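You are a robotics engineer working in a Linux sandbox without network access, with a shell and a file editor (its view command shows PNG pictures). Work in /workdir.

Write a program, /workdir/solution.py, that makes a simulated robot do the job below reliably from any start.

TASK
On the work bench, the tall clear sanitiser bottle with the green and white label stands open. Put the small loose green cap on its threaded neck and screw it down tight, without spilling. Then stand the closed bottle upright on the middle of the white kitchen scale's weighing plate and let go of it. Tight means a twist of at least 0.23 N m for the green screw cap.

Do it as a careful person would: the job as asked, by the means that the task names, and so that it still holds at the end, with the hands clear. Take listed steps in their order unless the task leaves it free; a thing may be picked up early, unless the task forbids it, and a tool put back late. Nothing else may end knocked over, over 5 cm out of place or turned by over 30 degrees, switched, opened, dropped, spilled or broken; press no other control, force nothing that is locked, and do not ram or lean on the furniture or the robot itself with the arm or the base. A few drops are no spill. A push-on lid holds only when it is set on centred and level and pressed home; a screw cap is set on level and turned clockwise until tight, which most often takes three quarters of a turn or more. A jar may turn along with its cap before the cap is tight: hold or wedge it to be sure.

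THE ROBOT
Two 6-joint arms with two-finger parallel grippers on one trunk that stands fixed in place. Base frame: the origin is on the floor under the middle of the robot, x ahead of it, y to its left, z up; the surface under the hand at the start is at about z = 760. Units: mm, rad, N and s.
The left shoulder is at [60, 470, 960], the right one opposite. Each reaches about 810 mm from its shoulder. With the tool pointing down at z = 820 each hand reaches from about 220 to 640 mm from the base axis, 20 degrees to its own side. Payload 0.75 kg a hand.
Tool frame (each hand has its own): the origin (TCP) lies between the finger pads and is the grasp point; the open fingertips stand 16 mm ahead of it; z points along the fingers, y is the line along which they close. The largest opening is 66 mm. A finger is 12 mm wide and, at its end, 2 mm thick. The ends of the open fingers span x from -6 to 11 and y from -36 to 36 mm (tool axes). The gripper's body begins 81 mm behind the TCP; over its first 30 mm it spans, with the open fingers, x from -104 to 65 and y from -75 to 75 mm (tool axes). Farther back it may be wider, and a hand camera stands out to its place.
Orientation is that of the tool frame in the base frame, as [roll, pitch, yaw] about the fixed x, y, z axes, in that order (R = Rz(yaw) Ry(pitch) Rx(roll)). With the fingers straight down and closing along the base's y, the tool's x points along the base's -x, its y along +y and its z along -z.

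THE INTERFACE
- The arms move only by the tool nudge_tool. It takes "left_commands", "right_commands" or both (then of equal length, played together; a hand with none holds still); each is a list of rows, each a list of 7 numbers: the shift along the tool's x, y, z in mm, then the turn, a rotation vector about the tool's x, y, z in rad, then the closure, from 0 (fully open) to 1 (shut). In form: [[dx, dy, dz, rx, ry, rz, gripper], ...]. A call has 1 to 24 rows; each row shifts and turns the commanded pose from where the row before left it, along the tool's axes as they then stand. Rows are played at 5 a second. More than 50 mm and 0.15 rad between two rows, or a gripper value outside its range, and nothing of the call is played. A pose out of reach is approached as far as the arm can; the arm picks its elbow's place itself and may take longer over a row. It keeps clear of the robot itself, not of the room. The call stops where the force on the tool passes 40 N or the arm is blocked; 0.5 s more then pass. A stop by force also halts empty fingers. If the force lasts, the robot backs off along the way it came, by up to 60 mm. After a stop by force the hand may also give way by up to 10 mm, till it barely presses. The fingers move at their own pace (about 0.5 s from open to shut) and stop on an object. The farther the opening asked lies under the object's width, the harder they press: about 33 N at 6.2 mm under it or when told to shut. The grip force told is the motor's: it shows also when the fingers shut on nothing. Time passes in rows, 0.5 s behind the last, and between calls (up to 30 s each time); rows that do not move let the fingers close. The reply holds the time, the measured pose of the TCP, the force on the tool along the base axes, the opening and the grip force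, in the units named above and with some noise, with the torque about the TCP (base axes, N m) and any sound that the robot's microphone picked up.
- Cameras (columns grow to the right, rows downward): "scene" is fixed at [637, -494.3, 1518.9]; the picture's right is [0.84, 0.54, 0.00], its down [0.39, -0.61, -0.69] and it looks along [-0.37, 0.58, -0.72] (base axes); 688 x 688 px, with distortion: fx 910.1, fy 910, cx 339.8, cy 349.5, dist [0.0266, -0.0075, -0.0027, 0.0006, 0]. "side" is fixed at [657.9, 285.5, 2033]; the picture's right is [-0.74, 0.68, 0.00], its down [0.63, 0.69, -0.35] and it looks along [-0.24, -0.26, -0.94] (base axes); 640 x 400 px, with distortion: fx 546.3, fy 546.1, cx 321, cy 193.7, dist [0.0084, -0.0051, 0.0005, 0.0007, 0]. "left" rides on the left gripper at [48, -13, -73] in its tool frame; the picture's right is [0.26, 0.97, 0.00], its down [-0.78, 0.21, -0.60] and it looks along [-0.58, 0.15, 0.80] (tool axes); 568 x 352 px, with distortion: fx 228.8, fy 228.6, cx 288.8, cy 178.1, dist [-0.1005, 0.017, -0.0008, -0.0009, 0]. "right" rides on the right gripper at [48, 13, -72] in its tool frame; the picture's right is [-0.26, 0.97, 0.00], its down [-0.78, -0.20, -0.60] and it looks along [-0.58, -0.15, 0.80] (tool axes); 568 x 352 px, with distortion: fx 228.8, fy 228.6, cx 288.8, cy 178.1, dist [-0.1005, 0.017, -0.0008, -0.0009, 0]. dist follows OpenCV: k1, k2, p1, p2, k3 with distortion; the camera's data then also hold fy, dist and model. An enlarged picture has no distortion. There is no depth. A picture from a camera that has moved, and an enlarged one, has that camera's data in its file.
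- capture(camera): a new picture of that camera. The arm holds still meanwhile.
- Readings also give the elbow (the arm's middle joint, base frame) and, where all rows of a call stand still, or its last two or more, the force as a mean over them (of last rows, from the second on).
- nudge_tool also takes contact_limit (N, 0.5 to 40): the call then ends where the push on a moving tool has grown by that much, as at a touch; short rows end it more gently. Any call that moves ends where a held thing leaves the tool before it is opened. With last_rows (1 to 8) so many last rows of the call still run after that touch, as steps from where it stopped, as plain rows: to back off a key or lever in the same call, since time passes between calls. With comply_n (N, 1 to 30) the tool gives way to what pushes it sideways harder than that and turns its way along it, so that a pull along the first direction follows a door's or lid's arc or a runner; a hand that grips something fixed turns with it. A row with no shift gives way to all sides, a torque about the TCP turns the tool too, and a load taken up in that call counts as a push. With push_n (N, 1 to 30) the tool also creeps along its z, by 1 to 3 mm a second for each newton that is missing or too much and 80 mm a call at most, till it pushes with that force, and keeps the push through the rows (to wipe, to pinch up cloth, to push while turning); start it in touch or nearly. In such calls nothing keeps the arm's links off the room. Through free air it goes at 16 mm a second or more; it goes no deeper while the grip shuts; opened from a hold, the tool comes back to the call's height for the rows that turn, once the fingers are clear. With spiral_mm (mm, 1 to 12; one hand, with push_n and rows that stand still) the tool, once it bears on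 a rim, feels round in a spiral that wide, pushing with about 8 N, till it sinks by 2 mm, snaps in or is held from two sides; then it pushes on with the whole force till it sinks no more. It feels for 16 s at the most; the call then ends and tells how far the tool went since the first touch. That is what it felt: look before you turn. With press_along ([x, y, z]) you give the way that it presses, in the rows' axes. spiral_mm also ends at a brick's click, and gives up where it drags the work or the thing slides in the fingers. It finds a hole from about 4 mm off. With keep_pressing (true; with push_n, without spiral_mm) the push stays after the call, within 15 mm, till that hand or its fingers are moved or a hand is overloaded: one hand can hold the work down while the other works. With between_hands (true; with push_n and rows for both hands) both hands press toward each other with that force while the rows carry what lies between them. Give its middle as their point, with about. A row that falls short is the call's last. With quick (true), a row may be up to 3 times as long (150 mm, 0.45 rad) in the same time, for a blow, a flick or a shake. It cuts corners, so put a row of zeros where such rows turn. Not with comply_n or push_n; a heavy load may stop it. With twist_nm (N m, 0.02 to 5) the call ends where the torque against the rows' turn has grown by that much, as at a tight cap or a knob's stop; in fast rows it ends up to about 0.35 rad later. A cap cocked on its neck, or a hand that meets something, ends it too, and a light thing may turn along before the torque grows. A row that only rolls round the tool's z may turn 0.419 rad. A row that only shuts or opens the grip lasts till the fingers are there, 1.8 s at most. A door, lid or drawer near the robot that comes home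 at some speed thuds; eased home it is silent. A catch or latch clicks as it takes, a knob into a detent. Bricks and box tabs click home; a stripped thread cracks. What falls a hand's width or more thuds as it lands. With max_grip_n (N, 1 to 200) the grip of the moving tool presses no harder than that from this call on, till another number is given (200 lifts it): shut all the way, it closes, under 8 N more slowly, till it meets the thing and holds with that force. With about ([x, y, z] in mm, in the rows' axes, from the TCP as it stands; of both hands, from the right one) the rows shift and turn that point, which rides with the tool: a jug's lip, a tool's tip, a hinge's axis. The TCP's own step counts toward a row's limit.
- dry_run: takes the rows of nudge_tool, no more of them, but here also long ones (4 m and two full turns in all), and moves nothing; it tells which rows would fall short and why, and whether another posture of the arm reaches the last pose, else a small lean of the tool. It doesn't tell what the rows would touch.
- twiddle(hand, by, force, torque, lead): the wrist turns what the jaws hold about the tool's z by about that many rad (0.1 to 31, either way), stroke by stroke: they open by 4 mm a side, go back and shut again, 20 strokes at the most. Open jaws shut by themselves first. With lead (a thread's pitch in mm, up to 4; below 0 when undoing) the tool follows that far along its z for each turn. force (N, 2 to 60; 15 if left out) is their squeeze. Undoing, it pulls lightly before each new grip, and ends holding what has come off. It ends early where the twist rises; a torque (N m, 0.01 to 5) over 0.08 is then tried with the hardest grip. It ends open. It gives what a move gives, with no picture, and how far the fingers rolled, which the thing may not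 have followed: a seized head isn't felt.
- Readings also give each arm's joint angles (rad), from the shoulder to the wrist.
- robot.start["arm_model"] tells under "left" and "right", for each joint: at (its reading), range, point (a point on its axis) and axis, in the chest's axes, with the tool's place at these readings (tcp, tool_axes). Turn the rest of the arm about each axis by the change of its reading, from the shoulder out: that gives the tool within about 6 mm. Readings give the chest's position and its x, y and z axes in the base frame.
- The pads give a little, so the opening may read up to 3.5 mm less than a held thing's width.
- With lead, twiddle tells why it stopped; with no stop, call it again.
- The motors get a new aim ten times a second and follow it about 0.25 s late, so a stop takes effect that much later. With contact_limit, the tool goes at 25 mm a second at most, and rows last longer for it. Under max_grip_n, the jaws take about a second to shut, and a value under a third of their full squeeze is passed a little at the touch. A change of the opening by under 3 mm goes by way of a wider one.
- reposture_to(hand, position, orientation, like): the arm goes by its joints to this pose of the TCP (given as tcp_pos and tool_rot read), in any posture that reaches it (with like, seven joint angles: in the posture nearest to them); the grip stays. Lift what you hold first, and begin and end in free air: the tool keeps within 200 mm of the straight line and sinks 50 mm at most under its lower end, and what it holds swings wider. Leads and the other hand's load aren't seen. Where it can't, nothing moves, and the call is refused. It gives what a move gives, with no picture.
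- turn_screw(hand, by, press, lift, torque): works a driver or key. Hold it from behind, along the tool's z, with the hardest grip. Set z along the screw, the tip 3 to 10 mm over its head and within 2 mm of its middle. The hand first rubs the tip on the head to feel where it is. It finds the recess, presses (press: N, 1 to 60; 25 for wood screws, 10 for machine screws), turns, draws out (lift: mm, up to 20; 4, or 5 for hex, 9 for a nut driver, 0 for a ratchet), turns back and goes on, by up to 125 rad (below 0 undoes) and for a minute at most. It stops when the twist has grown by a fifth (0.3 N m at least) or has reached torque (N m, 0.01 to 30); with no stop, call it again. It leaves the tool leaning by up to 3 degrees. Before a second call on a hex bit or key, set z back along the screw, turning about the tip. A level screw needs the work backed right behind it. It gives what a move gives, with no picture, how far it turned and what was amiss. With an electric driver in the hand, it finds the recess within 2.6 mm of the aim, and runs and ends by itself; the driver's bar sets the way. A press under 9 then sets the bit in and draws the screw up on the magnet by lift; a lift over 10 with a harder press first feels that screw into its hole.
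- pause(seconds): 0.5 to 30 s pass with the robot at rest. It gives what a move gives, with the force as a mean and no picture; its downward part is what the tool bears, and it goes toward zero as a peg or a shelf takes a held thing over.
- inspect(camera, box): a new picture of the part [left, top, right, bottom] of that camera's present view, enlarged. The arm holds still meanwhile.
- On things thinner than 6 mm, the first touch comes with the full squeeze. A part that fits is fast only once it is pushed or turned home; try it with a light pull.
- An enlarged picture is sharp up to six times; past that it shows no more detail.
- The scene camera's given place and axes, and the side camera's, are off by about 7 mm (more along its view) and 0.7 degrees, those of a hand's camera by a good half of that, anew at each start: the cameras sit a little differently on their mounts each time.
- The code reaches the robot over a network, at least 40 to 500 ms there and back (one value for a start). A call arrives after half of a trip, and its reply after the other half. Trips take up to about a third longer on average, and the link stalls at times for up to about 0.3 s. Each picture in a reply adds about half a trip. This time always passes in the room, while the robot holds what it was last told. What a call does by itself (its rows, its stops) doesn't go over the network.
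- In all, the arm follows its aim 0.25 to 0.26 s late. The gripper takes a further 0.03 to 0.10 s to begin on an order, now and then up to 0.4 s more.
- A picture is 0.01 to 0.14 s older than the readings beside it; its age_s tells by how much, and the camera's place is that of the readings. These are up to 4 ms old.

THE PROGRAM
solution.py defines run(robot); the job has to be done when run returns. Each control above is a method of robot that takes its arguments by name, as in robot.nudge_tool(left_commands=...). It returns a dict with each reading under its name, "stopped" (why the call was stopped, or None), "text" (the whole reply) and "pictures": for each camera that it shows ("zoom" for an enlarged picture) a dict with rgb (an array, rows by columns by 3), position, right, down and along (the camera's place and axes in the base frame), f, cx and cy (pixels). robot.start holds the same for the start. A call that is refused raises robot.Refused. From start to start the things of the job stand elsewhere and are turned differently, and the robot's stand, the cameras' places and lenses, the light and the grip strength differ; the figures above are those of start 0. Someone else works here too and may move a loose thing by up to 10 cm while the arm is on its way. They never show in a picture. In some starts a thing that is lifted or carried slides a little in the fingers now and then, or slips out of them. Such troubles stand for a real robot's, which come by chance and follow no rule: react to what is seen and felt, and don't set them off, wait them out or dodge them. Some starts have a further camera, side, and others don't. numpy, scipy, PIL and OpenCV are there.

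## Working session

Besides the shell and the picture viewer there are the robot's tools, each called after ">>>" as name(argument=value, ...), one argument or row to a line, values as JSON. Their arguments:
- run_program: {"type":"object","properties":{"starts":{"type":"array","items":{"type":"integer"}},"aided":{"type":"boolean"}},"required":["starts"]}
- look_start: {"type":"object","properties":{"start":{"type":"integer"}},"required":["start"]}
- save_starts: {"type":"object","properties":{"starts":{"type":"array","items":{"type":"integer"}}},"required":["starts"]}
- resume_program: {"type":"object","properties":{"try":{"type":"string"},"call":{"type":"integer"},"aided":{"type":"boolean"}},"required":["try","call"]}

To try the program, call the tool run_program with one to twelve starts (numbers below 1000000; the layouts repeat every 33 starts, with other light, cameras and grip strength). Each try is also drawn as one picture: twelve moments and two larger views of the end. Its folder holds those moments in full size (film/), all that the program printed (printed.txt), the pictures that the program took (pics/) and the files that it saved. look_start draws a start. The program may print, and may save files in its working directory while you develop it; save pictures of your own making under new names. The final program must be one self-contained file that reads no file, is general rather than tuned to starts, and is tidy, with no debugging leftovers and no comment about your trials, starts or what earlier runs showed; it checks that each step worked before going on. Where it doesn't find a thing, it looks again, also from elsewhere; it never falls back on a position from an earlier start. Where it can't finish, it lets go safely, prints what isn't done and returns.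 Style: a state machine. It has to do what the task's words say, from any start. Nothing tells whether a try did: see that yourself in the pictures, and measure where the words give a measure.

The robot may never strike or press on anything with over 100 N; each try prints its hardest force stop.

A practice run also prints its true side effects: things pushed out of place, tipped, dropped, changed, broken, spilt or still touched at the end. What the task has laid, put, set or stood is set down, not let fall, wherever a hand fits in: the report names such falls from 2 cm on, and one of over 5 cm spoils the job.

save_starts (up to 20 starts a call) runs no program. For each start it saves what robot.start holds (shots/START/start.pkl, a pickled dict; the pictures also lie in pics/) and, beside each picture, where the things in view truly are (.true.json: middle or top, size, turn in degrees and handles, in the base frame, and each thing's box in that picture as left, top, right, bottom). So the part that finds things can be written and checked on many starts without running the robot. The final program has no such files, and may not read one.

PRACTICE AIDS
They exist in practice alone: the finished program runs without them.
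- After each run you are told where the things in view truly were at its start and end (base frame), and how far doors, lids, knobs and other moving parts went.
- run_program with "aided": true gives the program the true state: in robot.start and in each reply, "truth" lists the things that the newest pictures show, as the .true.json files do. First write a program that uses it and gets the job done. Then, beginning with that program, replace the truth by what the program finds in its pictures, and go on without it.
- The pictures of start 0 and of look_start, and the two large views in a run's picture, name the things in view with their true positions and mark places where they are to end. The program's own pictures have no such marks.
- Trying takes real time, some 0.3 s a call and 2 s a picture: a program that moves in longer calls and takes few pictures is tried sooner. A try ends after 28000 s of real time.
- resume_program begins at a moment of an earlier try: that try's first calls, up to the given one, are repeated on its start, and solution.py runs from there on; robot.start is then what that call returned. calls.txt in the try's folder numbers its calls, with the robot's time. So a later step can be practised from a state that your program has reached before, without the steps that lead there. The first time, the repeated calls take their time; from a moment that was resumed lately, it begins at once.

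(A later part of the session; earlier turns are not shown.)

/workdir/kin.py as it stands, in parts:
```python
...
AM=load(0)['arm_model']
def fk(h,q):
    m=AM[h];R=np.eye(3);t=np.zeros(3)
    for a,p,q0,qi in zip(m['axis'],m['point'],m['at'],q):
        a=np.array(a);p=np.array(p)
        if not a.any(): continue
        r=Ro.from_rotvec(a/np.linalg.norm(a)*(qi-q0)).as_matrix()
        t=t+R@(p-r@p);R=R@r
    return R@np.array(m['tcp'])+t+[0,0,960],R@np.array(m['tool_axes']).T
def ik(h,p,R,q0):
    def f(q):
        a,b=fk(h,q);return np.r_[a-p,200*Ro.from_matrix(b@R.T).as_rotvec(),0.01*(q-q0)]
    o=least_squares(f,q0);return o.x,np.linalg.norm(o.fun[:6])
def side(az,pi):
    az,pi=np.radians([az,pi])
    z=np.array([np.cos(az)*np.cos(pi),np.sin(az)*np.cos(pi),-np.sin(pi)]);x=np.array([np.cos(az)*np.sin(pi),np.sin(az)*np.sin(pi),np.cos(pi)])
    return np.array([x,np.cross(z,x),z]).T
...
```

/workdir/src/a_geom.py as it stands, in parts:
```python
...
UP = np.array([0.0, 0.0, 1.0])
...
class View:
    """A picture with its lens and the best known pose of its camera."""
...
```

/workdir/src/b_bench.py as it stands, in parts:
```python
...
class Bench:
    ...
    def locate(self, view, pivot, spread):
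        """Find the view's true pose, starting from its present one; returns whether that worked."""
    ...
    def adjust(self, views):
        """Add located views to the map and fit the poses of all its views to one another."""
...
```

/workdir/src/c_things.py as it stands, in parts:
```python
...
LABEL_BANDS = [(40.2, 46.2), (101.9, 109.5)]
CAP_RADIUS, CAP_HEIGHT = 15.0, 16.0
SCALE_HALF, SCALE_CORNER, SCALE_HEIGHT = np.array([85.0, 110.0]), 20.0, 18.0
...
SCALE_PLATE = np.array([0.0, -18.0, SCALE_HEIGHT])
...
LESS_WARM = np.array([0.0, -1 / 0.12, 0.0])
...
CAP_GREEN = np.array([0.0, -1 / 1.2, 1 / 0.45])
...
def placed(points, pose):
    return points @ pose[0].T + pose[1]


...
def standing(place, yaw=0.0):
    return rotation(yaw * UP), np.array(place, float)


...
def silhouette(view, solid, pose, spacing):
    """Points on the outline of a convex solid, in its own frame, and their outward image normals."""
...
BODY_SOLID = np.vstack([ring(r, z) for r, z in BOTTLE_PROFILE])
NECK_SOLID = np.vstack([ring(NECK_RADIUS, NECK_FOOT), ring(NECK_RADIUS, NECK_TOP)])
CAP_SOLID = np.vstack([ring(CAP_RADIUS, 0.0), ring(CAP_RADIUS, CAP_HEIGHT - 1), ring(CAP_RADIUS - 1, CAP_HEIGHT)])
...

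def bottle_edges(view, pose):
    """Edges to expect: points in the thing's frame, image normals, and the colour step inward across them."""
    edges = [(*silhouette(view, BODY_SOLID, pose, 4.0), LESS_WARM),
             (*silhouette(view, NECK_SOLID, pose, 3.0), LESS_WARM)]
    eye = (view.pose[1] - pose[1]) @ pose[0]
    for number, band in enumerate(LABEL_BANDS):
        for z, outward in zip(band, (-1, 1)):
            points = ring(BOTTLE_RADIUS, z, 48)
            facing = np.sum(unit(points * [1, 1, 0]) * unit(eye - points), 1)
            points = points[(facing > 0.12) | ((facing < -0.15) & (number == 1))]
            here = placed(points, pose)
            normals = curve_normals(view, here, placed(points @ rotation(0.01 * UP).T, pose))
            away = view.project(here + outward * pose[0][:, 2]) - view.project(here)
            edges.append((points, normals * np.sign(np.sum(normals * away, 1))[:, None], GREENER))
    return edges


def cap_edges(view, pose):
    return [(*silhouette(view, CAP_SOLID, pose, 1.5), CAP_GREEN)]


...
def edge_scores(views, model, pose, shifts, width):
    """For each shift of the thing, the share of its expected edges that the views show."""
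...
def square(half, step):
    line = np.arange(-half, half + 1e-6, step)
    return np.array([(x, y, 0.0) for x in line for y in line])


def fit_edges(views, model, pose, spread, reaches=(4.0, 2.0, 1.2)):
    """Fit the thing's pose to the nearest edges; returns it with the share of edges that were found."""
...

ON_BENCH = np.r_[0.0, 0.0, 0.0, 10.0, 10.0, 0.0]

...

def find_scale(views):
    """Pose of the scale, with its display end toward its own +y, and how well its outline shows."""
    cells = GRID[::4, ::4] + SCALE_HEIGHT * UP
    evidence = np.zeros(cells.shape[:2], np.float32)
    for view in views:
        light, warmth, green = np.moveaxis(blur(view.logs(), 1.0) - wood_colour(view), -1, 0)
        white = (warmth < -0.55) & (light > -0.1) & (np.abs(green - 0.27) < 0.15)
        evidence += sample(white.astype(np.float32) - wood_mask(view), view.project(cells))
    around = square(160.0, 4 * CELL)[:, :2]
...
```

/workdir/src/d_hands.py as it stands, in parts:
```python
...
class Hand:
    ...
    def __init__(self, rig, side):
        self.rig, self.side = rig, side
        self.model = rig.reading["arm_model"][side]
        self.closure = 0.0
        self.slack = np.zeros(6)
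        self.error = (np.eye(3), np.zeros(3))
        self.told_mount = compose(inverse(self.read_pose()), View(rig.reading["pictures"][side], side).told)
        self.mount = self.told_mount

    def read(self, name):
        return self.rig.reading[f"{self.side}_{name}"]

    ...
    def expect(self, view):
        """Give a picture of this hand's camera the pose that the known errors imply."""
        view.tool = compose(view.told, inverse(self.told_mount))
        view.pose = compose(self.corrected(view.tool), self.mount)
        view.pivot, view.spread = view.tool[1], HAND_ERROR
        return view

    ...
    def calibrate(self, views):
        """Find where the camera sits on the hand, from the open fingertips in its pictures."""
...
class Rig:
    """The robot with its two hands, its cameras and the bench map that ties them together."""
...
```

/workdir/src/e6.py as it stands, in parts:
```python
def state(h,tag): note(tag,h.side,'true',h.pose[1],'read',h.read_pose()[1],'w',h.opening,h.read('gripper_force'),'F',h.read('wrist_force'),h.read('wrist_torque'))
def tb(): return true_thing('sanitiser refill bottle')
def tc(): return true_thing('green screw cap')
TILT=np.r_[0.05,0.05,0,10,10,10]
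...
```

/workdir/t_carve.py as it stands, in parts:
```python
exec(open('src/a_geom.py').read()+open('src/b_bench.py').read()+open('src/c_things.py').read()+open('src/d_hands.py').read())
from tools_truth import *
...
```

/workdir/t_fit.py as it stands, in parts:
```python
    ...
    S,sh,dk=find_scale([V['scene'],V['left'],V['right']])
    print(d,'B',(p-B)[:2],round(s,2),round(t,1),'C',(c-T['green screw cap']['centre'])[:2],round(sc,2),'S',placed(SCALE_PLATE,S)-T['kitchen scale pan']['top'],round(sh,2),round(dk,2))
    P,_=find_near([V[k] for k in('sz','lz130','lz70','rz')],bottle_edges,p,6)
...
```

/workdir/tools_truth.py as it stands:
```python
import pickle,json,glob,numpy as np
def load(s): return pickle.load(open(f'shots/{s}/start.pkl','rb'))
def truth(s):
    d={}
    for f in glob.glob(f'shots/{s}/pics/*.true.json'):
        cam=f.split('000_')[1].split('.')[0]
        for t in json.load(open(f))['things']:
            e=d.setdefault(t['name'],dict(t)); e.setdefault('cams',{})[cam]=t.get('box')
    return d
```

View /workdir/v/a.png

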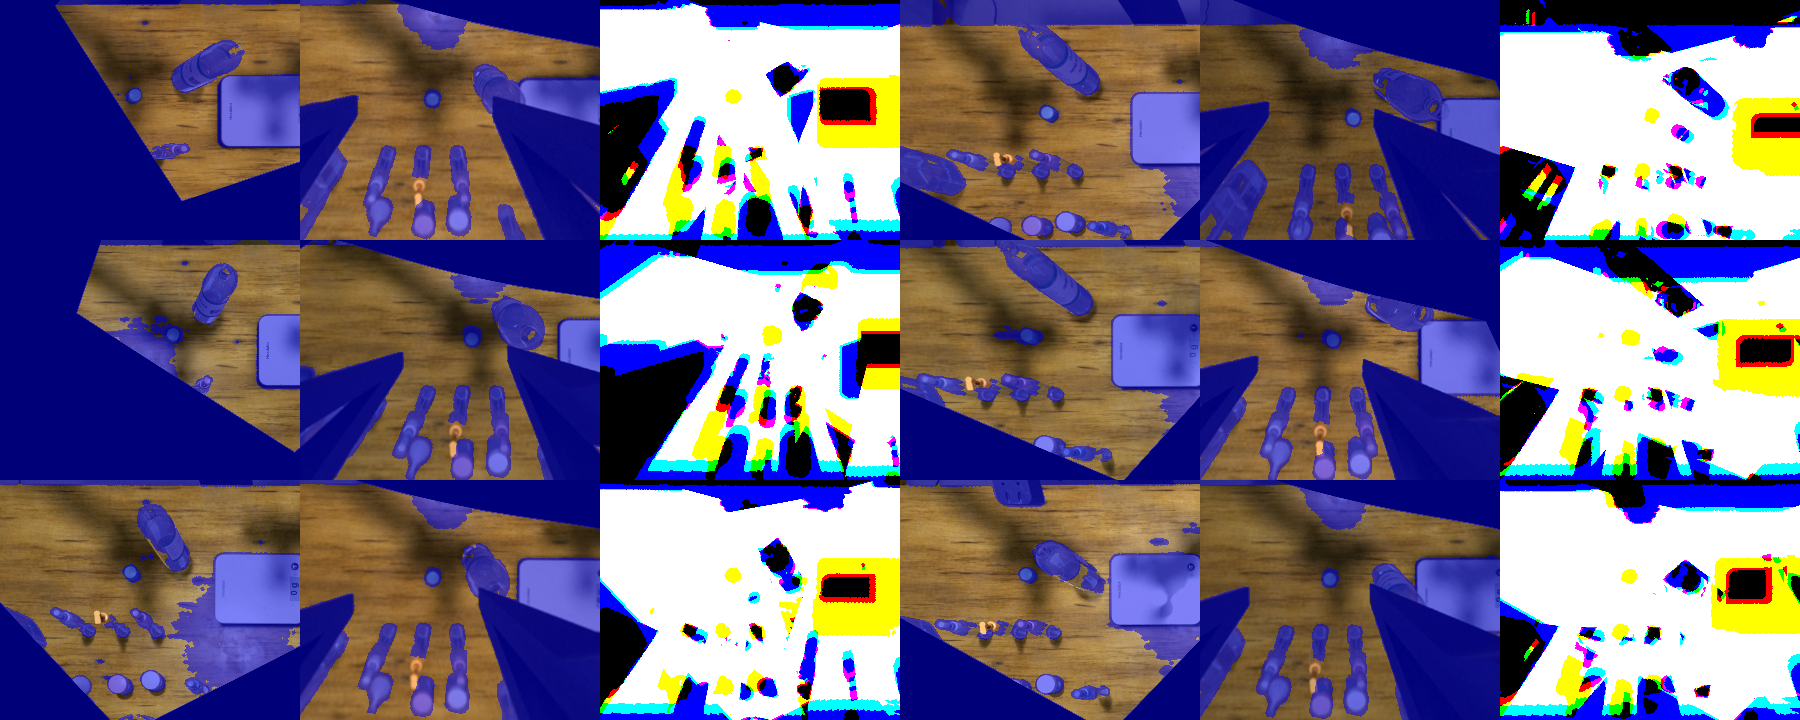

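```bash
cd /workdir && python3 - <<'E'
s=open('src/c_things.py').read()
s=s.replace("CAP_RADIUS, CAP_HEIGHT = 15.0, 16.0","CAP_RADIUS, CAP_HEIGHT, CAP_SEAT = 15.0, 16.0, 162.2")
s=s.replace('''def bottle_edges(view, pose):
    """Edges to expect: points in the thing's frame, image normals, and the colour step inward across them."""
    edges = [(*silhouette(view, BODY_SOLID, pose, 4.0), LESS_WARM),
             (*silhouette(view, NECK_SOLID, pose, 3.0), LESS_WARM)]
''','''def body_edges(view, pose):
    """Edges to expect: points in the thing's frame, image normals, and the colour step inward across them."""
    edges = [(*silhouette(view, BODY_SOLID, pose, 4.0), LESS_WARM)]
''')
s=s.replace('''def cap_edges(''','''def open_bottle_edges(view, pose):
    return [*body_edges(view, pose), (*silhouette(view, NECK_SOLID, pose, 3.0), LESS_WARM)]


def closed_bottle_edges(view, pose):
    return [*body_edges(view, pose), (*silhouette(view, CAP_SOLID + CAP_SEAT * UP, pose, 2.0), CAP_GREEN)]


def cap_edges(''')
a=s.index('ON_BENCH = ');b=s.index('def find_scale')
s=s[:a]+'''UPRIGHT = np.r_[0.0, 0.0, 0.0, 10.0, 10.0, 0.0]
LEANING = np.r_[0.03, 0.03, 0.0, 5.0, 5.0, 0.0]
FREE = np.r_[0.08, 0.08, 0.0, 4.0, 4.0, 4.0]


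def clarities(views, model, pose, width=1.2):
    return np.array([edge_scores([view], model, pose, np.zeros((1, 3)), width)[0] for view in views])


def measure(views, model, pose, spread):
    """Fit a thing's pose to the views that show it; returns the pose and how clearly it shows at best."""
    fitted, _ = fit_edges(views, model, pose, spread)
    scores = clarities(views, model, fitted)
    showing = [view for view, score in zip(views, scores) if score > 0.45 * scores.max()]
    if 0 < len(showing) < len(views):
        fitted, _ = fit_edges(showing, model, pose, spread)
        scores = clarities(showing, model, fitted)
    return fitted, scores.max()


def find_near(views, model, place, half):
    """Where an upright round thing stands within half a square's side of a place, and how clearly it shows."""
    tiles = square(60.0 * np.ceil(max(half - 30, 0) / 60), 60.0)
    shifts = square(min(half, 30.0), 3.0)
    scores = np.array([[edge_scores([view], model, standing(place + tile), shifts, 2.5) for view in views]
                       for tile in tiles])
    support = np.sum(scores.clip(0) ** 3, 1)
    tile, shift = np.unravel_index(support.argmax(), support.shape)
    pose, clarity = measure(views, model, standing(place + tiles[tile] + shifts[shift]), UPRIGHT)
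    return pose[1], clarity


'''+s[b:]
open('src/c_things.py','w').write(s)
E
cat > t_find.py <<'E'
exec(open('src/a_geom.py').read()+open('src/b_bench.py').read()+open('src/c_things.py').read()+open('src/d_hands.py').read())
from tools_truth import *
import time,sys
np.set_printoptions(precision=2,suppress=True,linewidth=200)
class Rb: pass
def second(views,model,T,half):
    P=np.array([410,-50,760.]);tiles=square(180.,60.);sh=square(30.,3.)
    sc=np.array([[edge_scores([v],model,standing(P+t),sh,2.5) for v in views] for t in tiles]);su=(sc.clip(0)**3).sum(1)
    pos=P+tiles[:,None]+sh;su[np.linalg.norm((pos-T)[...,:2],axis=-1)<half]=0
    t,k=np.unravel_index(su.argmax(),su.shape);return measure(views,model,standing(pos[t,k]),UPRIGHT)[1]
for s in range(int(sys.argv[1]),40,2):
    r=Rb();r.start=load(s);rig=Rig(r);vs=[];T=truth(s)
    for h in (rig.right,rig.left):
        v=h.expect(View(r.start['pictures'][h.side],h.side));h.calibrate([v])
        if rig.bench.locate(h.expect(v),v.pivot,v.spread): vs.append(v)
    rig.bench.adjust(vs);V=rig.bench.views;t=time.time();o=[]
    for name,model in(('sanitiser refill bottle',open_bottle_edges),('green screw cap',cap_edges)):
        p,c=find_near(V,model,np.array([410,-50,760.]),210);G=np.array(T[name]['centre'])
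        o+=[(p-G)[:2].round().astype(int),clarities(V,model,standing(p)),round(second(V,model,G,25),2)]
    S,sh,dk=find_scale(V)
    print(s,*o,(placed(SCALE_PLATE,S)-T['kitchen scale pan']['top'])[:2].round().astype(int),round(sh,2),round(dk,1),round(time.time()-t),flush=True)
E
export OMP_NUM_THREADS=1; (python3 t_find.py 0 > o1.txt & python3 t_find.py 1 > o2.txt; wait); sort -n o1.txt o2.txt
python3 - <<'E'
from kin import *
for pi in (5,):
    for P in ([347,-138,927],[300,-160,900],[260,-60,900],[515,-22,927],[475,-88,927],[475,-160,927],[560,-80,927],[378,65,927],[378,185,927],[470,112,975],[520,162,950],[470,212,950],[470,312,950],[400,340,950],[600,200,950],[300,-230,927]):
        q=np.array(AM['left']['at']);p0,R0=fk('left',q);W=[(p0,R0),(np.array([400,150,1050.]),side(-85,90)),(np.array([380,120,1030.]),side(-85,35)),(np.array(P)+[0,130,11],side(-85,pi)),(np.array(P),side(-85,pi))];qs=[]
        for (pa,Ra),(pb,Rb) in zip(W,W[1:]):
          rv=Ro.from_matrix(Rb@Ra.T).as_rotvec()
          for s in np.linspace(0,1,6):
            q,e=ik('left',pa+(pb-pa)*s,Ro.from_rotvec(rv*s).as_matrix()@Ra,q);qs.append(q)
        print(pi,P,q,round(e,1),np.abs(qs).max(0)[4:])
E
```

```text
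0 [0 1] [0.69 0.24 0.44] 0.3 [1 0] [0.94 0.93 0.64] 0.37 [1 5] 0.69 1.7 4
1 [ 1 -1] [0.55 0.36 0.22] 0.22 [0 0] [0.99 0.84 0.81] 0.34 [3 0] 0.53 0.2 4
2 [1 2] [0.44 0.31 0.44] 0.24 [1 0] [0.91 0.89 0.94] 0.38 [2 5] 0.64 1.6 4
3 [-1 -1] [0.65 0.38 0.46] 0.29 [-2  0] [ 0.84  0.95 -0.04] 0.41 [ 0 -2] 0.57 1.5 4
4 [ 1 -6] [0.69 0.36 0.55] 0.22 [ 1 -7] [0.89 0.98 0.22] 0.42 [ 1 -7] 0.48 3.1 4
5 [7 1] [0.53 0.45 0.2 ] 0.16 [ 6 -1] [0.89 0.97 0.92] 0.4 [9 3] 0.58 2.6 4
6 [ 1 -2] [0.71 0.45 0.25] 0.17 [ 1 -3] [0.95 0.95 0.6 ] 0.32 [ 4 -1] 0.57 2.8 4
7 [ 3 -3] [0.74 0.27 0.27] 0.26 [ 4 -4] [ 0.93  0.57 -0.09] 0.27 [ 7 -1] 0.61 1.4 4
8 [0 0] [0.65 0.45 0.24] 0.17 [1 0] [0.9  0.84 0.45] 0.37 [1 2] 0.59 2.1 4
9 [ 7 -5] [0.18 0.28 0.47] 0.15 [ 6 -5] [0.9  0.96 0.91] 0.41 [10 -6] 0.63 1.6 5
10 [-4 -5] [0.58 0.39 0.25] 0.26 [-3 -6] [0.95 0.87 0.25] 0.39 [-3 -2] 0.43 1.2 4
11 [3 1] [0.67 0.23 0.46] 0.23 [5 0] [0.91 0.85 0.65] 0.36 [4 2] 0.74 1.9 4
12 [ 5 -3] [0.58 0.47 0.2 ] 0.14 [ 6 -4] [0.84 0.95 0.94] 0.34 [ 6 -1] 0.57 2.7 4
13 [ 1 -1] [0.58 0.13 0.29] 0.13 [ 0 -2] [0.89 0.87 0.9 ] 0.37 [ 2 -1] 0.71 2.9 4
14 [2 0] [0.75 0.38 0.44] 0.23 [3 0] [1.   0.78 0.32] 0.27 [2 3] 0.65 0.9 4
15 [ 0 -1] [0.65 0.25 0.33] 0.19 [ 1 -4] [0.89 0.92 0.92] 0.35 [ 3 -1] 0.65 1.3 4
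16 [1 1] [0.4  0.41 0.25] 0.19 [0 0] [0.99 0.93 0.85] 0.33 [3 3] 0.62 2.5 4
17 [-2  2] [0.57 0.34 0.2 ] 0.15 [-3  2] [0.9  0.92 0.47] 0.39 [ 1 -1] 0.71 2.3 4
18 [3 6] [0.61 0.31 0.55] 0.22 [3 6] [0.89 0.92 0.71] 0.39 [5 4] 0.54 1.8 4
19 [-2 -1] [0.54 0.28 0.18] 0.19 [-4 -1] [0.9  0.78 0.88] 0.36 [-1 -4] 0.65 1.7 4
20 [3 4] [0.71 0.38 0.47] 0.25 [2 3] [0.91 0.88 0.01] 0.4 [5 4] 0.64 1.8 4
21 [1 2] [0.39 0.19 0.26] 0.16 [-1  3] [0.93 0.94 0.6 ] 0.36 [ 4 39] 0.45 0.0 4
22 [-1 -5] [0.44 0.25 0.31] 0.16 [ 0 -6] [0.95 0.92 0.97] 0.39 [ 0 -6] 0.72 2.5 4
23 [-4  2] [0.58 0.47 0.26] 0.21 [-4  2] [0.84 0.97 0.79] 0.37 [-3  4] 0.62 1.8 4
24 [-1  1] [0.65 0.35 0.52] 0.15 [-1  0] [0.96 0.95 0.95] 0.41 [2 1] 0.69 2.4 4
25 [ 3 -5] [0.56 0.23 0.53] 0.26 [ 4 -7] [0.95 0.78 0.91] 0.34 [ 3 -1] 0.66 2.0 4
26 [3 2] [0.73 0.25 0.46] 0.25 [3 1] [0.98 0.82 0.34] 0.25 [3 7] 0.58 0.8 5
27 [-1 -3] [0.34 0.16 0.4 ] 0.21 [-1 -4] [0.88 0.95 0.27] 0.41 [-1  2] 0.57 2.1 4
28 [1 6] [0.69 0.33 0.26] 0.26 [0 6] [0.87 0.92 0.9 ] 0.39 [3 5] 0.57 3.0 4
29 [ 5 -3] [0.75 0.2  0.08] 0.27 [ 5 -4] [0.92 0.84 0.87] 0.35 [4 1] 0.81 0.6 4
30 [2 2] [0.44 0.38 0.04] 0.16 [1 0] [0.89 0.87 0.72] 0.41 [4 6] 0.62 1.2 5
31 [ 4 -4] [0.66 0.38 0.02] 0.15 [ 5 -5] [0.41 0.98 0.74] 0.34 [ 6 -5] 0.59 2.4 5
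32 [5 2] [0.49 0.25 0.45] 0.18 [5 1] [0.81 0.96 0.92] 0.42 [7 2] 0.58 2.2 4
33 [-1  0] [0.51 0.28 0.31] 0.25 [ 0 -1] [0.92 0.77 0.83] 0.35 [-2  1] 0.55 1.8 5
34 [ 3 -1] [0.51 0.39 0.49] 0.22 [ 3 -1] [0.9  0.96 0.3 ] 0.4 [ 3 -3] 0.59 2.9 5
35 [-3  7] [0.73 0.29 0.35] 0.29 [-2  6] [1.   0.8  0.35] 0.37 [-3 11] 0.56 1.0 5
36 [2 0] [0.55 0.5  0.49] 0.18 [3 1] [0.84 0.94 0.36] 0.3 [2 3] 0.45 1.7 4
37 [ 0 -5] [0.74 0.36 0.34] 0.27 [ 0 -6] [ 0.89  0.92 -0.  ] 0.36 [ 1 -6] 0.61 2.1 5
38 [ 1 -2] [0.68 0.36 0.19] 0.22 [ 2 -3] [0.59 0.89 0.97] 0.37 [ 3 -3] 0.57 3.1 4
39 [-3  0] [0.41 0.24 0.19] 0.13 [-3 -1] [0.71 0.89 0.71] 0.35 [ 0 -2] 0.62 2.4 4
5 [347, -138, 927] [0.99 0.79 0.   1.45 2.36 0.73 0.59] 0.0 [2.36 1.72 2.41]
5 [300, -160, 900] [1.09 0.83 0.   1.47 2.54 0.73 0.44] 0.0 [2.54 1.72 2.41]
5 [260, -60, 900] [1.07 0.61 0.   1.98 2.64 0.98 0.26] 0.0 [2.64 1.72 2.41]
5 [515, -22, 927] [0.59 0.9  0.   1.23 1.89 0.95 0.95] 0.0 [1.89 1.72 2.41]
5 [475, -88, 927] [0.74 0.93 0.   1.16 1.97 0.83 0.93] 0.0 [1.99 1.72 2.41]
5 [475, -160, 927] [0.83 1.16 0.   0.69 1.79 0.67 1.23] 0.0 [1.98 1.72 2.41]
5 [560, -80, 927] [0.63 1.24 0.   0.53 1.63 0.85 1.39] 0.0 [1.77 1.72 2.41]
5 [378, 65, 927] [0.6  0.51 0.   2.04 2.13 1.13 0.49] 0.0 [2.13 1.72 2.41]
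5 [378, 185, 927] [0.28 0.41 0.   2.25 1.86 1.33 0.46] 0.0 [1.86 1.72 2.41]
5 [470, 112, 975] [0.39 0.52 0.   1.78 1.83 1.16 0.81] 0.0 [1.83 1.72 2.41]
5 [520, 162, 950] [0.24 0.65 0.   1.63 1.72 1.26 0.85] 0.0 [1.72 1.72 2.41]
5 [470, 212, 950] [0.15 0.51 0.   1.91 1.69 1.35 0.72] 0.0 [1.69 1.72 2.41]
5 [470, 312, 950] [-0.1   0.51  0.    1.92  1.5   1.52  0.72] 0.0 [1.5  1.74 2.41]
5 [400, 340, 950] [-0.21  0.37  0.    2.19  1.42  1.57  0.58] 0.0 [1.42 1.8  2.41]
5 [600, 200, 950] [0.14 0.85 0.   1.22 1.6  1.33 1.07] 0.0 [1.6  1.72 2.41]
5 [300, -230, 927] [1.15 0.97 0.   1.07 2.39 0.5  0.65] 0.0 [2.5  1.72 2.41]
```

```bash
cd /workdir; ls; ls src runs; cat mk.sh; cat src/a_geom.py src/b_bench.py
```

```text
cal005.pkl
fing.pkl
kin.py
mk.sh
nt.sh
o1.txt
o2.txt
ortho0.py
pics
pnp0.py
runs
shots
showlog.py
showrec.py
solution.py
src
start0
t_cal.py
t_carve.py
t_col.py
t_find.py
t_fing.py
t_fing2.py
t_fit.py
t_fit2.py
t_fric.py
t_fric2.py
t_fric3.py
t_ortho.py
t_prof.py
t_reg.py
tools_truth.py
v
runs:
003_start0
004_start0
005_start11
005_start14
005_start17
005_start2
005_start21
005_start25
005_start36
005_start4
006_start0
006_start30
007_start0
007_start30
007_start5
007_start9
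008_start0
009_start0

src:
a_geom.py
b_bench.py
c_things.py
d_hands.py
dev.py
e1.py
e2.py
e3.py
e4.py
e5.py
e6.py
exp_lib.py
#!/bin/bash
cd /workdir; cat src/a_geom.py src/b_bench.py src/c_things.py src/d_hands.py src/dev.py "$@" > solution.py; python3 -c "import ast;ast.parse(open('solution.py').read())"
import copy

import cv2
import numpy as np
from scipy import ndimage
from scipy.optimize import least_squares
from scipy.spatial.transform import Rotation

BENCH_Z = 760.0
UP = np.array([0.0, 0.0, 1.0])


def rotation(vector):
    return Rotation.from_rotvec(vector).as_matrix()


def rotation_vector(matrix):
    return Rotation.from_matrix(matrix).as_rotvec()


def unit(vector):
    return vector / np.linalg.norm(vector, axis=-1, keepdims=True)


def blur(image, sigma):
    return cv2.GaussianBlur(image, (0, 0), sigma)


def sample(image, pixels):
    """Bilinear look-up of an image at an array of (column, row) pixels; 0 outside."""
    flat = np.nan_to_num(pixels.reshape(-1, 2), nan=-9.0).clip(-9, 9999).astype(np.float32)
    count = len(flat)
    flat = np.resize(flat, (-(-count // 1024), 1024, 2))
    values = cv2.remap(image, flat, None, cv2.INTER_LINEAR)
    return values.reshape(-1, *image.shape[2:])[:count].reshape(pixels.shape[:-1] + image.shape[2:])


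class View:
    """A picture with its lens and the best known pose of its camera."""

    def __init__(self, picture, camera):
        self.camera = camera
        self.rgb = picture["rgb"]
        self.height, self.width = self.rgb.shape[:2]
        self.focal = np.array([picture["f"], picture.get("fy", picture["f"])], float)
        self.centre = np.array([picture["cx"], picture["cy"]], float)
        self.dist = np.array(picture.get("dist", np.zeros(5)), float)
        axes = np.array([picture["right"], picture["down"], picture["along"]], float).T
        self.told = (Rotation.from_matrix(axes).as_matrix(), np.array(picture["position"], float))
        self.pose = self.told
        self.cache = {}

    def project(self, points, pose=None):
        axes, place = pose or self.pose
        local = (points - place) @ axes
        depth = np.where(local[..., 2] > 5.0, local[..., 2], np.nan)
        x, y = local[..., 0] / depth, local[..., 1] / depth
        k1, k2, p1, p2, k3 = self.dist
        r2 = x * x + y * y
        gain = 1 + r2 * (k1 + r2 * (k2 + r2 * k3))
        u = x * gain + 2 * p1 * x * y + p2 * (r2 + 2 * x * x)
        v = y * gain + p1 * (r2 + 2 * y * y) + 2 * p2 * x * y
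        return np.stack([u, v], -1) * self.focal + self.centre

    def local_rays(self, pixels):
        lens = np.array([[self.focal[0], 0, self.centre[0]], [0, self.focal[1], self.centre[1]], [0, 0, 1]])
        stop = (cv2.TERM_CRITERIA_COUNT, 20, 0)
        flat = cv2.undistortPointsIter(np.array(pixels, float).reshape(-1, 1, 2), lens, self.dist, None, None, stop)
        return np.c_[flat.reshape(-1, 2), np.ones(len(flat))]

    def inside(self, pixels, margin=1.0):
        with np.errstate(invalid="ignore"):
            return np.all((pixels >= margin) & (pixels <= np.array([self.width, self.height]) - 1 - margin), -1)

    def logs(self):
        """Channels: log brightness, warmth (red over blue) and greenness (green over red)."""
        if "logs" not in self.cache:
            red, green, blue = np.moveaxis(np.log(self.rgb.astype(np.float32) + 8.0), -1, 0)
            light = np.log(self.rgb.astype(np.float32).mean(2) + 8.0)
            self.cache["logs"] = np.dstack([light, red - blue, green - red])
        return self.cache["logs"]


def on_level(rays, pose, z=BENCH_Z):
    """Where rays given in a camera's axes meet the level plane at height z."""
    axes, place = pose
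    ways = rays @ axes.T
    return place + ways * ((z - place[2]) / np.minimum(ways[..., 2:], -1e-3))


def moved(pose, change, pivot):
    """The pose turned about the pivot by change[:3] and shifted by change[3:]."""
    turn = rotation(change[:3])
    return turn @ pose[0], pivot + turn @ (pose[1] - pivot) + change[3:]


# ---------------------------------------------------------------- true camera poses from the wood grain

CELL = 1.25
GRID_X = np.arange(190.0, 790.0, CELL)
GRID_Y = np.arange(-520.0, 480.0, CELL)
GRID = np.dstack([*np.meshgrid(GRID_X, GRID_Y, indexing="ij"), np.full((len(GRID_X), len(GRID_Y)), BENCH_Z)])
PATCH = 16
FIXED_CAMERA_ERROR = np.r_[np.radians([0.5] * 3), [6.0] * 3]
HAND_ERROR = np.r_[np.radians([2.5] * 3), [6.0] * 3]


def wood_colour(view):
    """Median brightness, warmth and greenness of the wood in this picture."""
    if "wood colour" not in view.cache:
        logs = blur(view.logs(), 1.0)[::3, ::3].reshape(-1, 3)
        warm = logs[(logs[:, 1] > 0.55) & (logs[:, 0] > 3.8)]
        view.cache["wood colour"] = np.median(warm, 0) if len(warm) > 50 else np.array([4.6, 0.8, -0.26])
    return view.cache["wood colour"]


def wood_mask(view):
    if "wood" not in view.cache:
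        light, warmth, _ = np.moveaxis(blur(view.logs(), 1.0) - wood_colour(view), -1, 0)
        wood = ((warmth > -0.33) & (light > -1.05)).astype(np.uint8)
        wood = cv2.morphologyEx(wood, cv2.MORPH_CLOSE, np.ones((3, 3), np.uint8))
        view.cache["wood"] = cv2.erode(wood, np.ones((5, 5), np.uint8), borderValue=0).astype(np.float32)
    return view.cache["wood"]


def grain(view):
    """The wood grain seen from straight above, contrast-normalised, and how well each cell is seen."""
    pixels = np.nan_to_num(view.project(GRID[::4, ::4]), nan=-1e4).astype(np.float32)
    sharp = np.linalg.norm(np.gradient(pixels, axis=0), axis=-1) / (4 * CELL)
    coarse = np.float32([[0.25, 0, 0], [0, 0.25, 0]])
    flags = cv2.INTER_LINEAR | cv2.WARP_INVERSE_MAP
    pixels, sharp = (cv2.warpAffine(a, coarse, GRID.shape[1::-1], flags=flags, borderValue=(-1e4, -1e4))
                     for a in (pixels, sharp))
    seen = (cv2.remap(wood_mask(view), pixels, None, cv2.INTER_LINEAR) > 0.99) & (sharp > 0.3) & (sharp < 20)
    seen = seen.astype(np.float32)
    light = view.logs()[..., 0]
    if seen.any() and np.median(sharp[seen > 0]) > 1.4:
        light = blur(light, 0.45 * float(np.median(sharp[seen > 0])))
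    light = cv2.remap(light, pixels, None, cv2.INTER_CUBIC) * seen
    detail = seen * (blur(light, 1.0) / (blur(seen, 1.0) + 1e-6) - blur(light, 3.5) / (blur(seen, 3.5) + 1e-6))
    contrast = np.sqrt(blur(detail * detail, 7.0) / (blur(seen, 7.0) + 1e-6) + 0.006 ** 2)
    return np.clip(detail / contrast, -2.5, 2.5), seen * np.clip(sharp, 0, 1.2) ** 2


def patch_cells(weight, stride):
    cover = cv2.blur((weight > 0).astype(np.float32), (2 * PATCH, 2 * PATCH))
    cells = np.argwhere(cover[PATCH:-PATCH:stride, PATCH:-PATCH:stride] > 0.55)
    return cells * stride + PATCH


def match_surfaces(first, second, cells, reach):
    """Correlation of each patch of the first grain with the second, for all shifts up to reach."""
    wide = np.pad(second, reach)
    surfaces = []
    for i, j in cells:
        patch = first[i - PATCH:i + PATCH, j - PATCH:j + PATCH]
        area = wide[i - PATCH:i + PATCH + 2 * reach, j - PATCH:j + PATCH + 2 * reach]
        surfaces.append(cv2.matchTemplate(area, patch, cv2.TM_CCORR) / (np.sum(patch * patch) + 1e-6))
    return np.array(surfaces)


def grain_shifts(first, second):
    """Small shifts between two nearly aligned grains: points, their partners and a whitening matrix each."""
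    (a, seen_a), (b, seen_b) = first, second
    both = cv2.erode(((seen_a > 0) & (seen_b > 0)).astype(np.float32), np.ones((3, 3), np.uint8))
    i, j = patch_cells(both, PATCH).T

    def mean(image):
        return cv2.blur(image * both, (2 * PATCH, 2 * PATCH))[i, j]

    gx, gy = np.gradient((a + b) / 2, CELL)
    ax, ay = np.gradient(a, CELL)
    bx, by = np.gradient(b, CELL)
    alike = mean(a * b) / np.sqrt(mean(a * a) * mean(b * b) + 1e-9)
    cross = mean(ax * by + ay * bx) / 2
    shared = np.array([[mean(ax * bx), cross], [cross, mean(ay * by)]]).transpose(2, 0, 1)
    strength, ways = np.linalg.eigh(shared)
    pull = np.einsum("nij,ni->nj", ways, np.c_[mean(gx * (a - b)), mean(gy * (a - b))])
    shift = np.einsum("nij,nj->ni", ways, np.clip(pull / np.maximum(strength, 0.004), -3, 3))
    whiten = np.sqrt(20 * strength.clip(0) / (1.1 - alike)[:, None])[..., None] * ways.transpose(0, 2, 1)
    good = alike > 0.45
    points = GRID[i, j][good]
    return points, points + np.c_[shift, np.zeros(len(shift))][good], whiten[good]


class Bench:
    """A map of the bench's wood grain, against which every picture's true camera pose is found."""

    def __init__(self, view):
        self.views = [view]
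        self.random = np.random.default_rng(0)
        self.redraw()

    def redraw(self):
        self.grains = [grain(view) for view in self.views]
        weight = sum(seen for _, seen in self.grains)
        self.map = (sum(detail * seen for detail, seen in self.grains) / (weight + 1e-6), weight)

    def search(self, view, pivot, spread, reach):
        """Move the view's pose to where most patches of its grain agree with the map."""
        detail, seen = grain(view)
        cells = patch_cells(seen * cv2.dilate(self.map[1], np.ones((15, 15), np.uint8)), PATCH)
        if len(cells) < 8:
            return
        cells = cells[np.argsort(-cv2.blur(seen, (PATCH, PATCH))[tuple(cells.T)])[:220]]
        surfaces = match_surfaces(detail, self.map[0], cells, reach)
        peaks = np.c_[np.unravel_index(surfaces.reshape(len(cells), -1).argmax(1), surfaces.shape[1:])] - reach
        surfaces = ndimage.maximum_filter(surfaces, (1, 3, 5)).clip(0) ** 2
        points = GRID[tuple(cells.T)]
        rays = (points - view.pose[1]) @ view.pose[0]
        slopes = np.stack([on_level(rays, moved(view.pose, step, pivot)) - points
                           for step in np.diag(spread) * 0.01], -1)[:, :2] / (0.01 * CELL)
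        noise = np.array([1.5, 4.0])

        def solve(chosen):
            rows = (slopes[chosen] / noise[:, None]).reshape(len(chosen), -1, 6)
            aims = (peaks[chosen] / noise).reshape(len(chosen), -1, 1)
            columns = rows.transpose(0, 2, 1)
            return np.linalg.solve(columns @ rows + np.eye(6), columns @ aims)[..., 0]

        guesses = solve(self.random.integers(len(cells), size=(3000, 3)))
        at = np.rint(np.einsum("nij,hj->hni", slopes, guesses)).astype(int) + reach
        within = np.all((at >= 0) & (at <= 2 * reach), -1)
        at = at.clip(0, 2 * reach)
        support = (surfaces[np.arange(len(cells)), at[..., 0], at[..., 1]] * within).sum(1)
        best = guesses[np.argmax(support - 0.05 * (guesses ** 2).sum(1))]
        for _ in range(3):
            agree = np.flatnonzero(np.linalg.norm((slopes @ best - peaks) / noise, axis=1) < 2.0)
            if len(agree) < 4:
                return
            best = solve(agree[None])[0]
        view.pose = moved(view.pose, best * spread, pivot)

    def refine(self, view, pivot, spread):
        """Polish the view's pose; returns the number of patches that agree with the map."""
        start, change, count = view.pose, np.zeros(6), 0
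        for _ in range(4):
            points, partners, whiten = grain_shifts(grain(view), self.map)
            if len(points) < 8:
                return 0
            rays = (points - view.pose[1]) @ view.pose[0]

            def misfit(trial):
                gaps = (on_level(rays, moved(start, trial * spread, pivot)) - partners)[:, :2]
                return np.r_[np.einsum("nij,nj->ni", whiten, gaps).ravel(), trial]

            fit = least_squares(misfit, change, loss="cauchy", f_scale=1.5)
            step, change = np.abs(fit.x - change).max(), fit.x
            view.pose = moved(start, change * spread, pivot)
            count = int(np.sum(np.linalg.norm(fit.fun[:-6].reshape(-1, 2), axis=1) < 3))
            if step < 0.03:
                break
        return count

    def locate(self, view, pivot, spread):
        """Find the view's true pose, starting from its present one; returns whether that worked."""
        start = view.pose
        for reaches, share in (((12, 6), 0.8), ((48, 16, 8), 0.5)):
            view.pose = start
            for reach in reaches:
                self.search(view, pivot, spread, reach)
            view.support = self.refine(view, pivot, spread)
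            view.overlap = len(patch_cells(grain(view)[1] * self.map[1], PATCH))
            if view.support >= max(15, share * view.overlap):
                return True
        view.pose = start
        return False

    def adjust(self, views):
        """Add located views to the map and fit the poses of all its views to one another."""
        self.views += views
        for _ in range(2):
            self.redraw()
            links = []
            for m, first in enumerate(self.views):
                for n, second in enumerate(self.views[:m]):
                    points, partners, whiten = grain_shifts(self.grains[m], self.grains[n])
                    if len(points) >= 8:
                        links.append((m, n, (points - first.pose[1]) @ first.pose[0],
                                      (partners - second.pose[1]) @ second.pose[0], whiten))
            height = self.views[0].pose[1][2] - BENCH_Z

            def poses(changes):
                return [moved(view.told, change * view.spread, view.pivot)
                        for view, change in zip(self.views, changes.reshape(-1, 6))]

            def misfit(changes):
                trial = poses(changes)
                size = height / (trial[0][1][2] - BENCH_Z)
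                gaps = [np.einsum("nij,nj->ni", whiten, (on_level(a, trial[m]) - on_level(b, trial[n]))[:, :2])
                        for m, n, a, b, whiten in links]
                gaps = 0.5 * size * np.concatenate([np.zeros((0, 2)), *gaps]).ravel()
                return np.r_[np.sign(gaps) * np.sqrt(np.log1p(gaps * gaps)), changes]

            start = []
            for view in self.views:
                turn = view.pose[0] @ view.told[0].T
                shift = view.pose[1] - view.pivot - turn @ (view.told[1] - view.pivot)
                start.append(np.r_[rotation_vector(turn), shift] / view.spread)
            for view, pose in zip(self.views, poses(least_squares(misfit, np.ravel(start), max_nfev=15).x)):
                view.pose = pose
        self.redraw()
```

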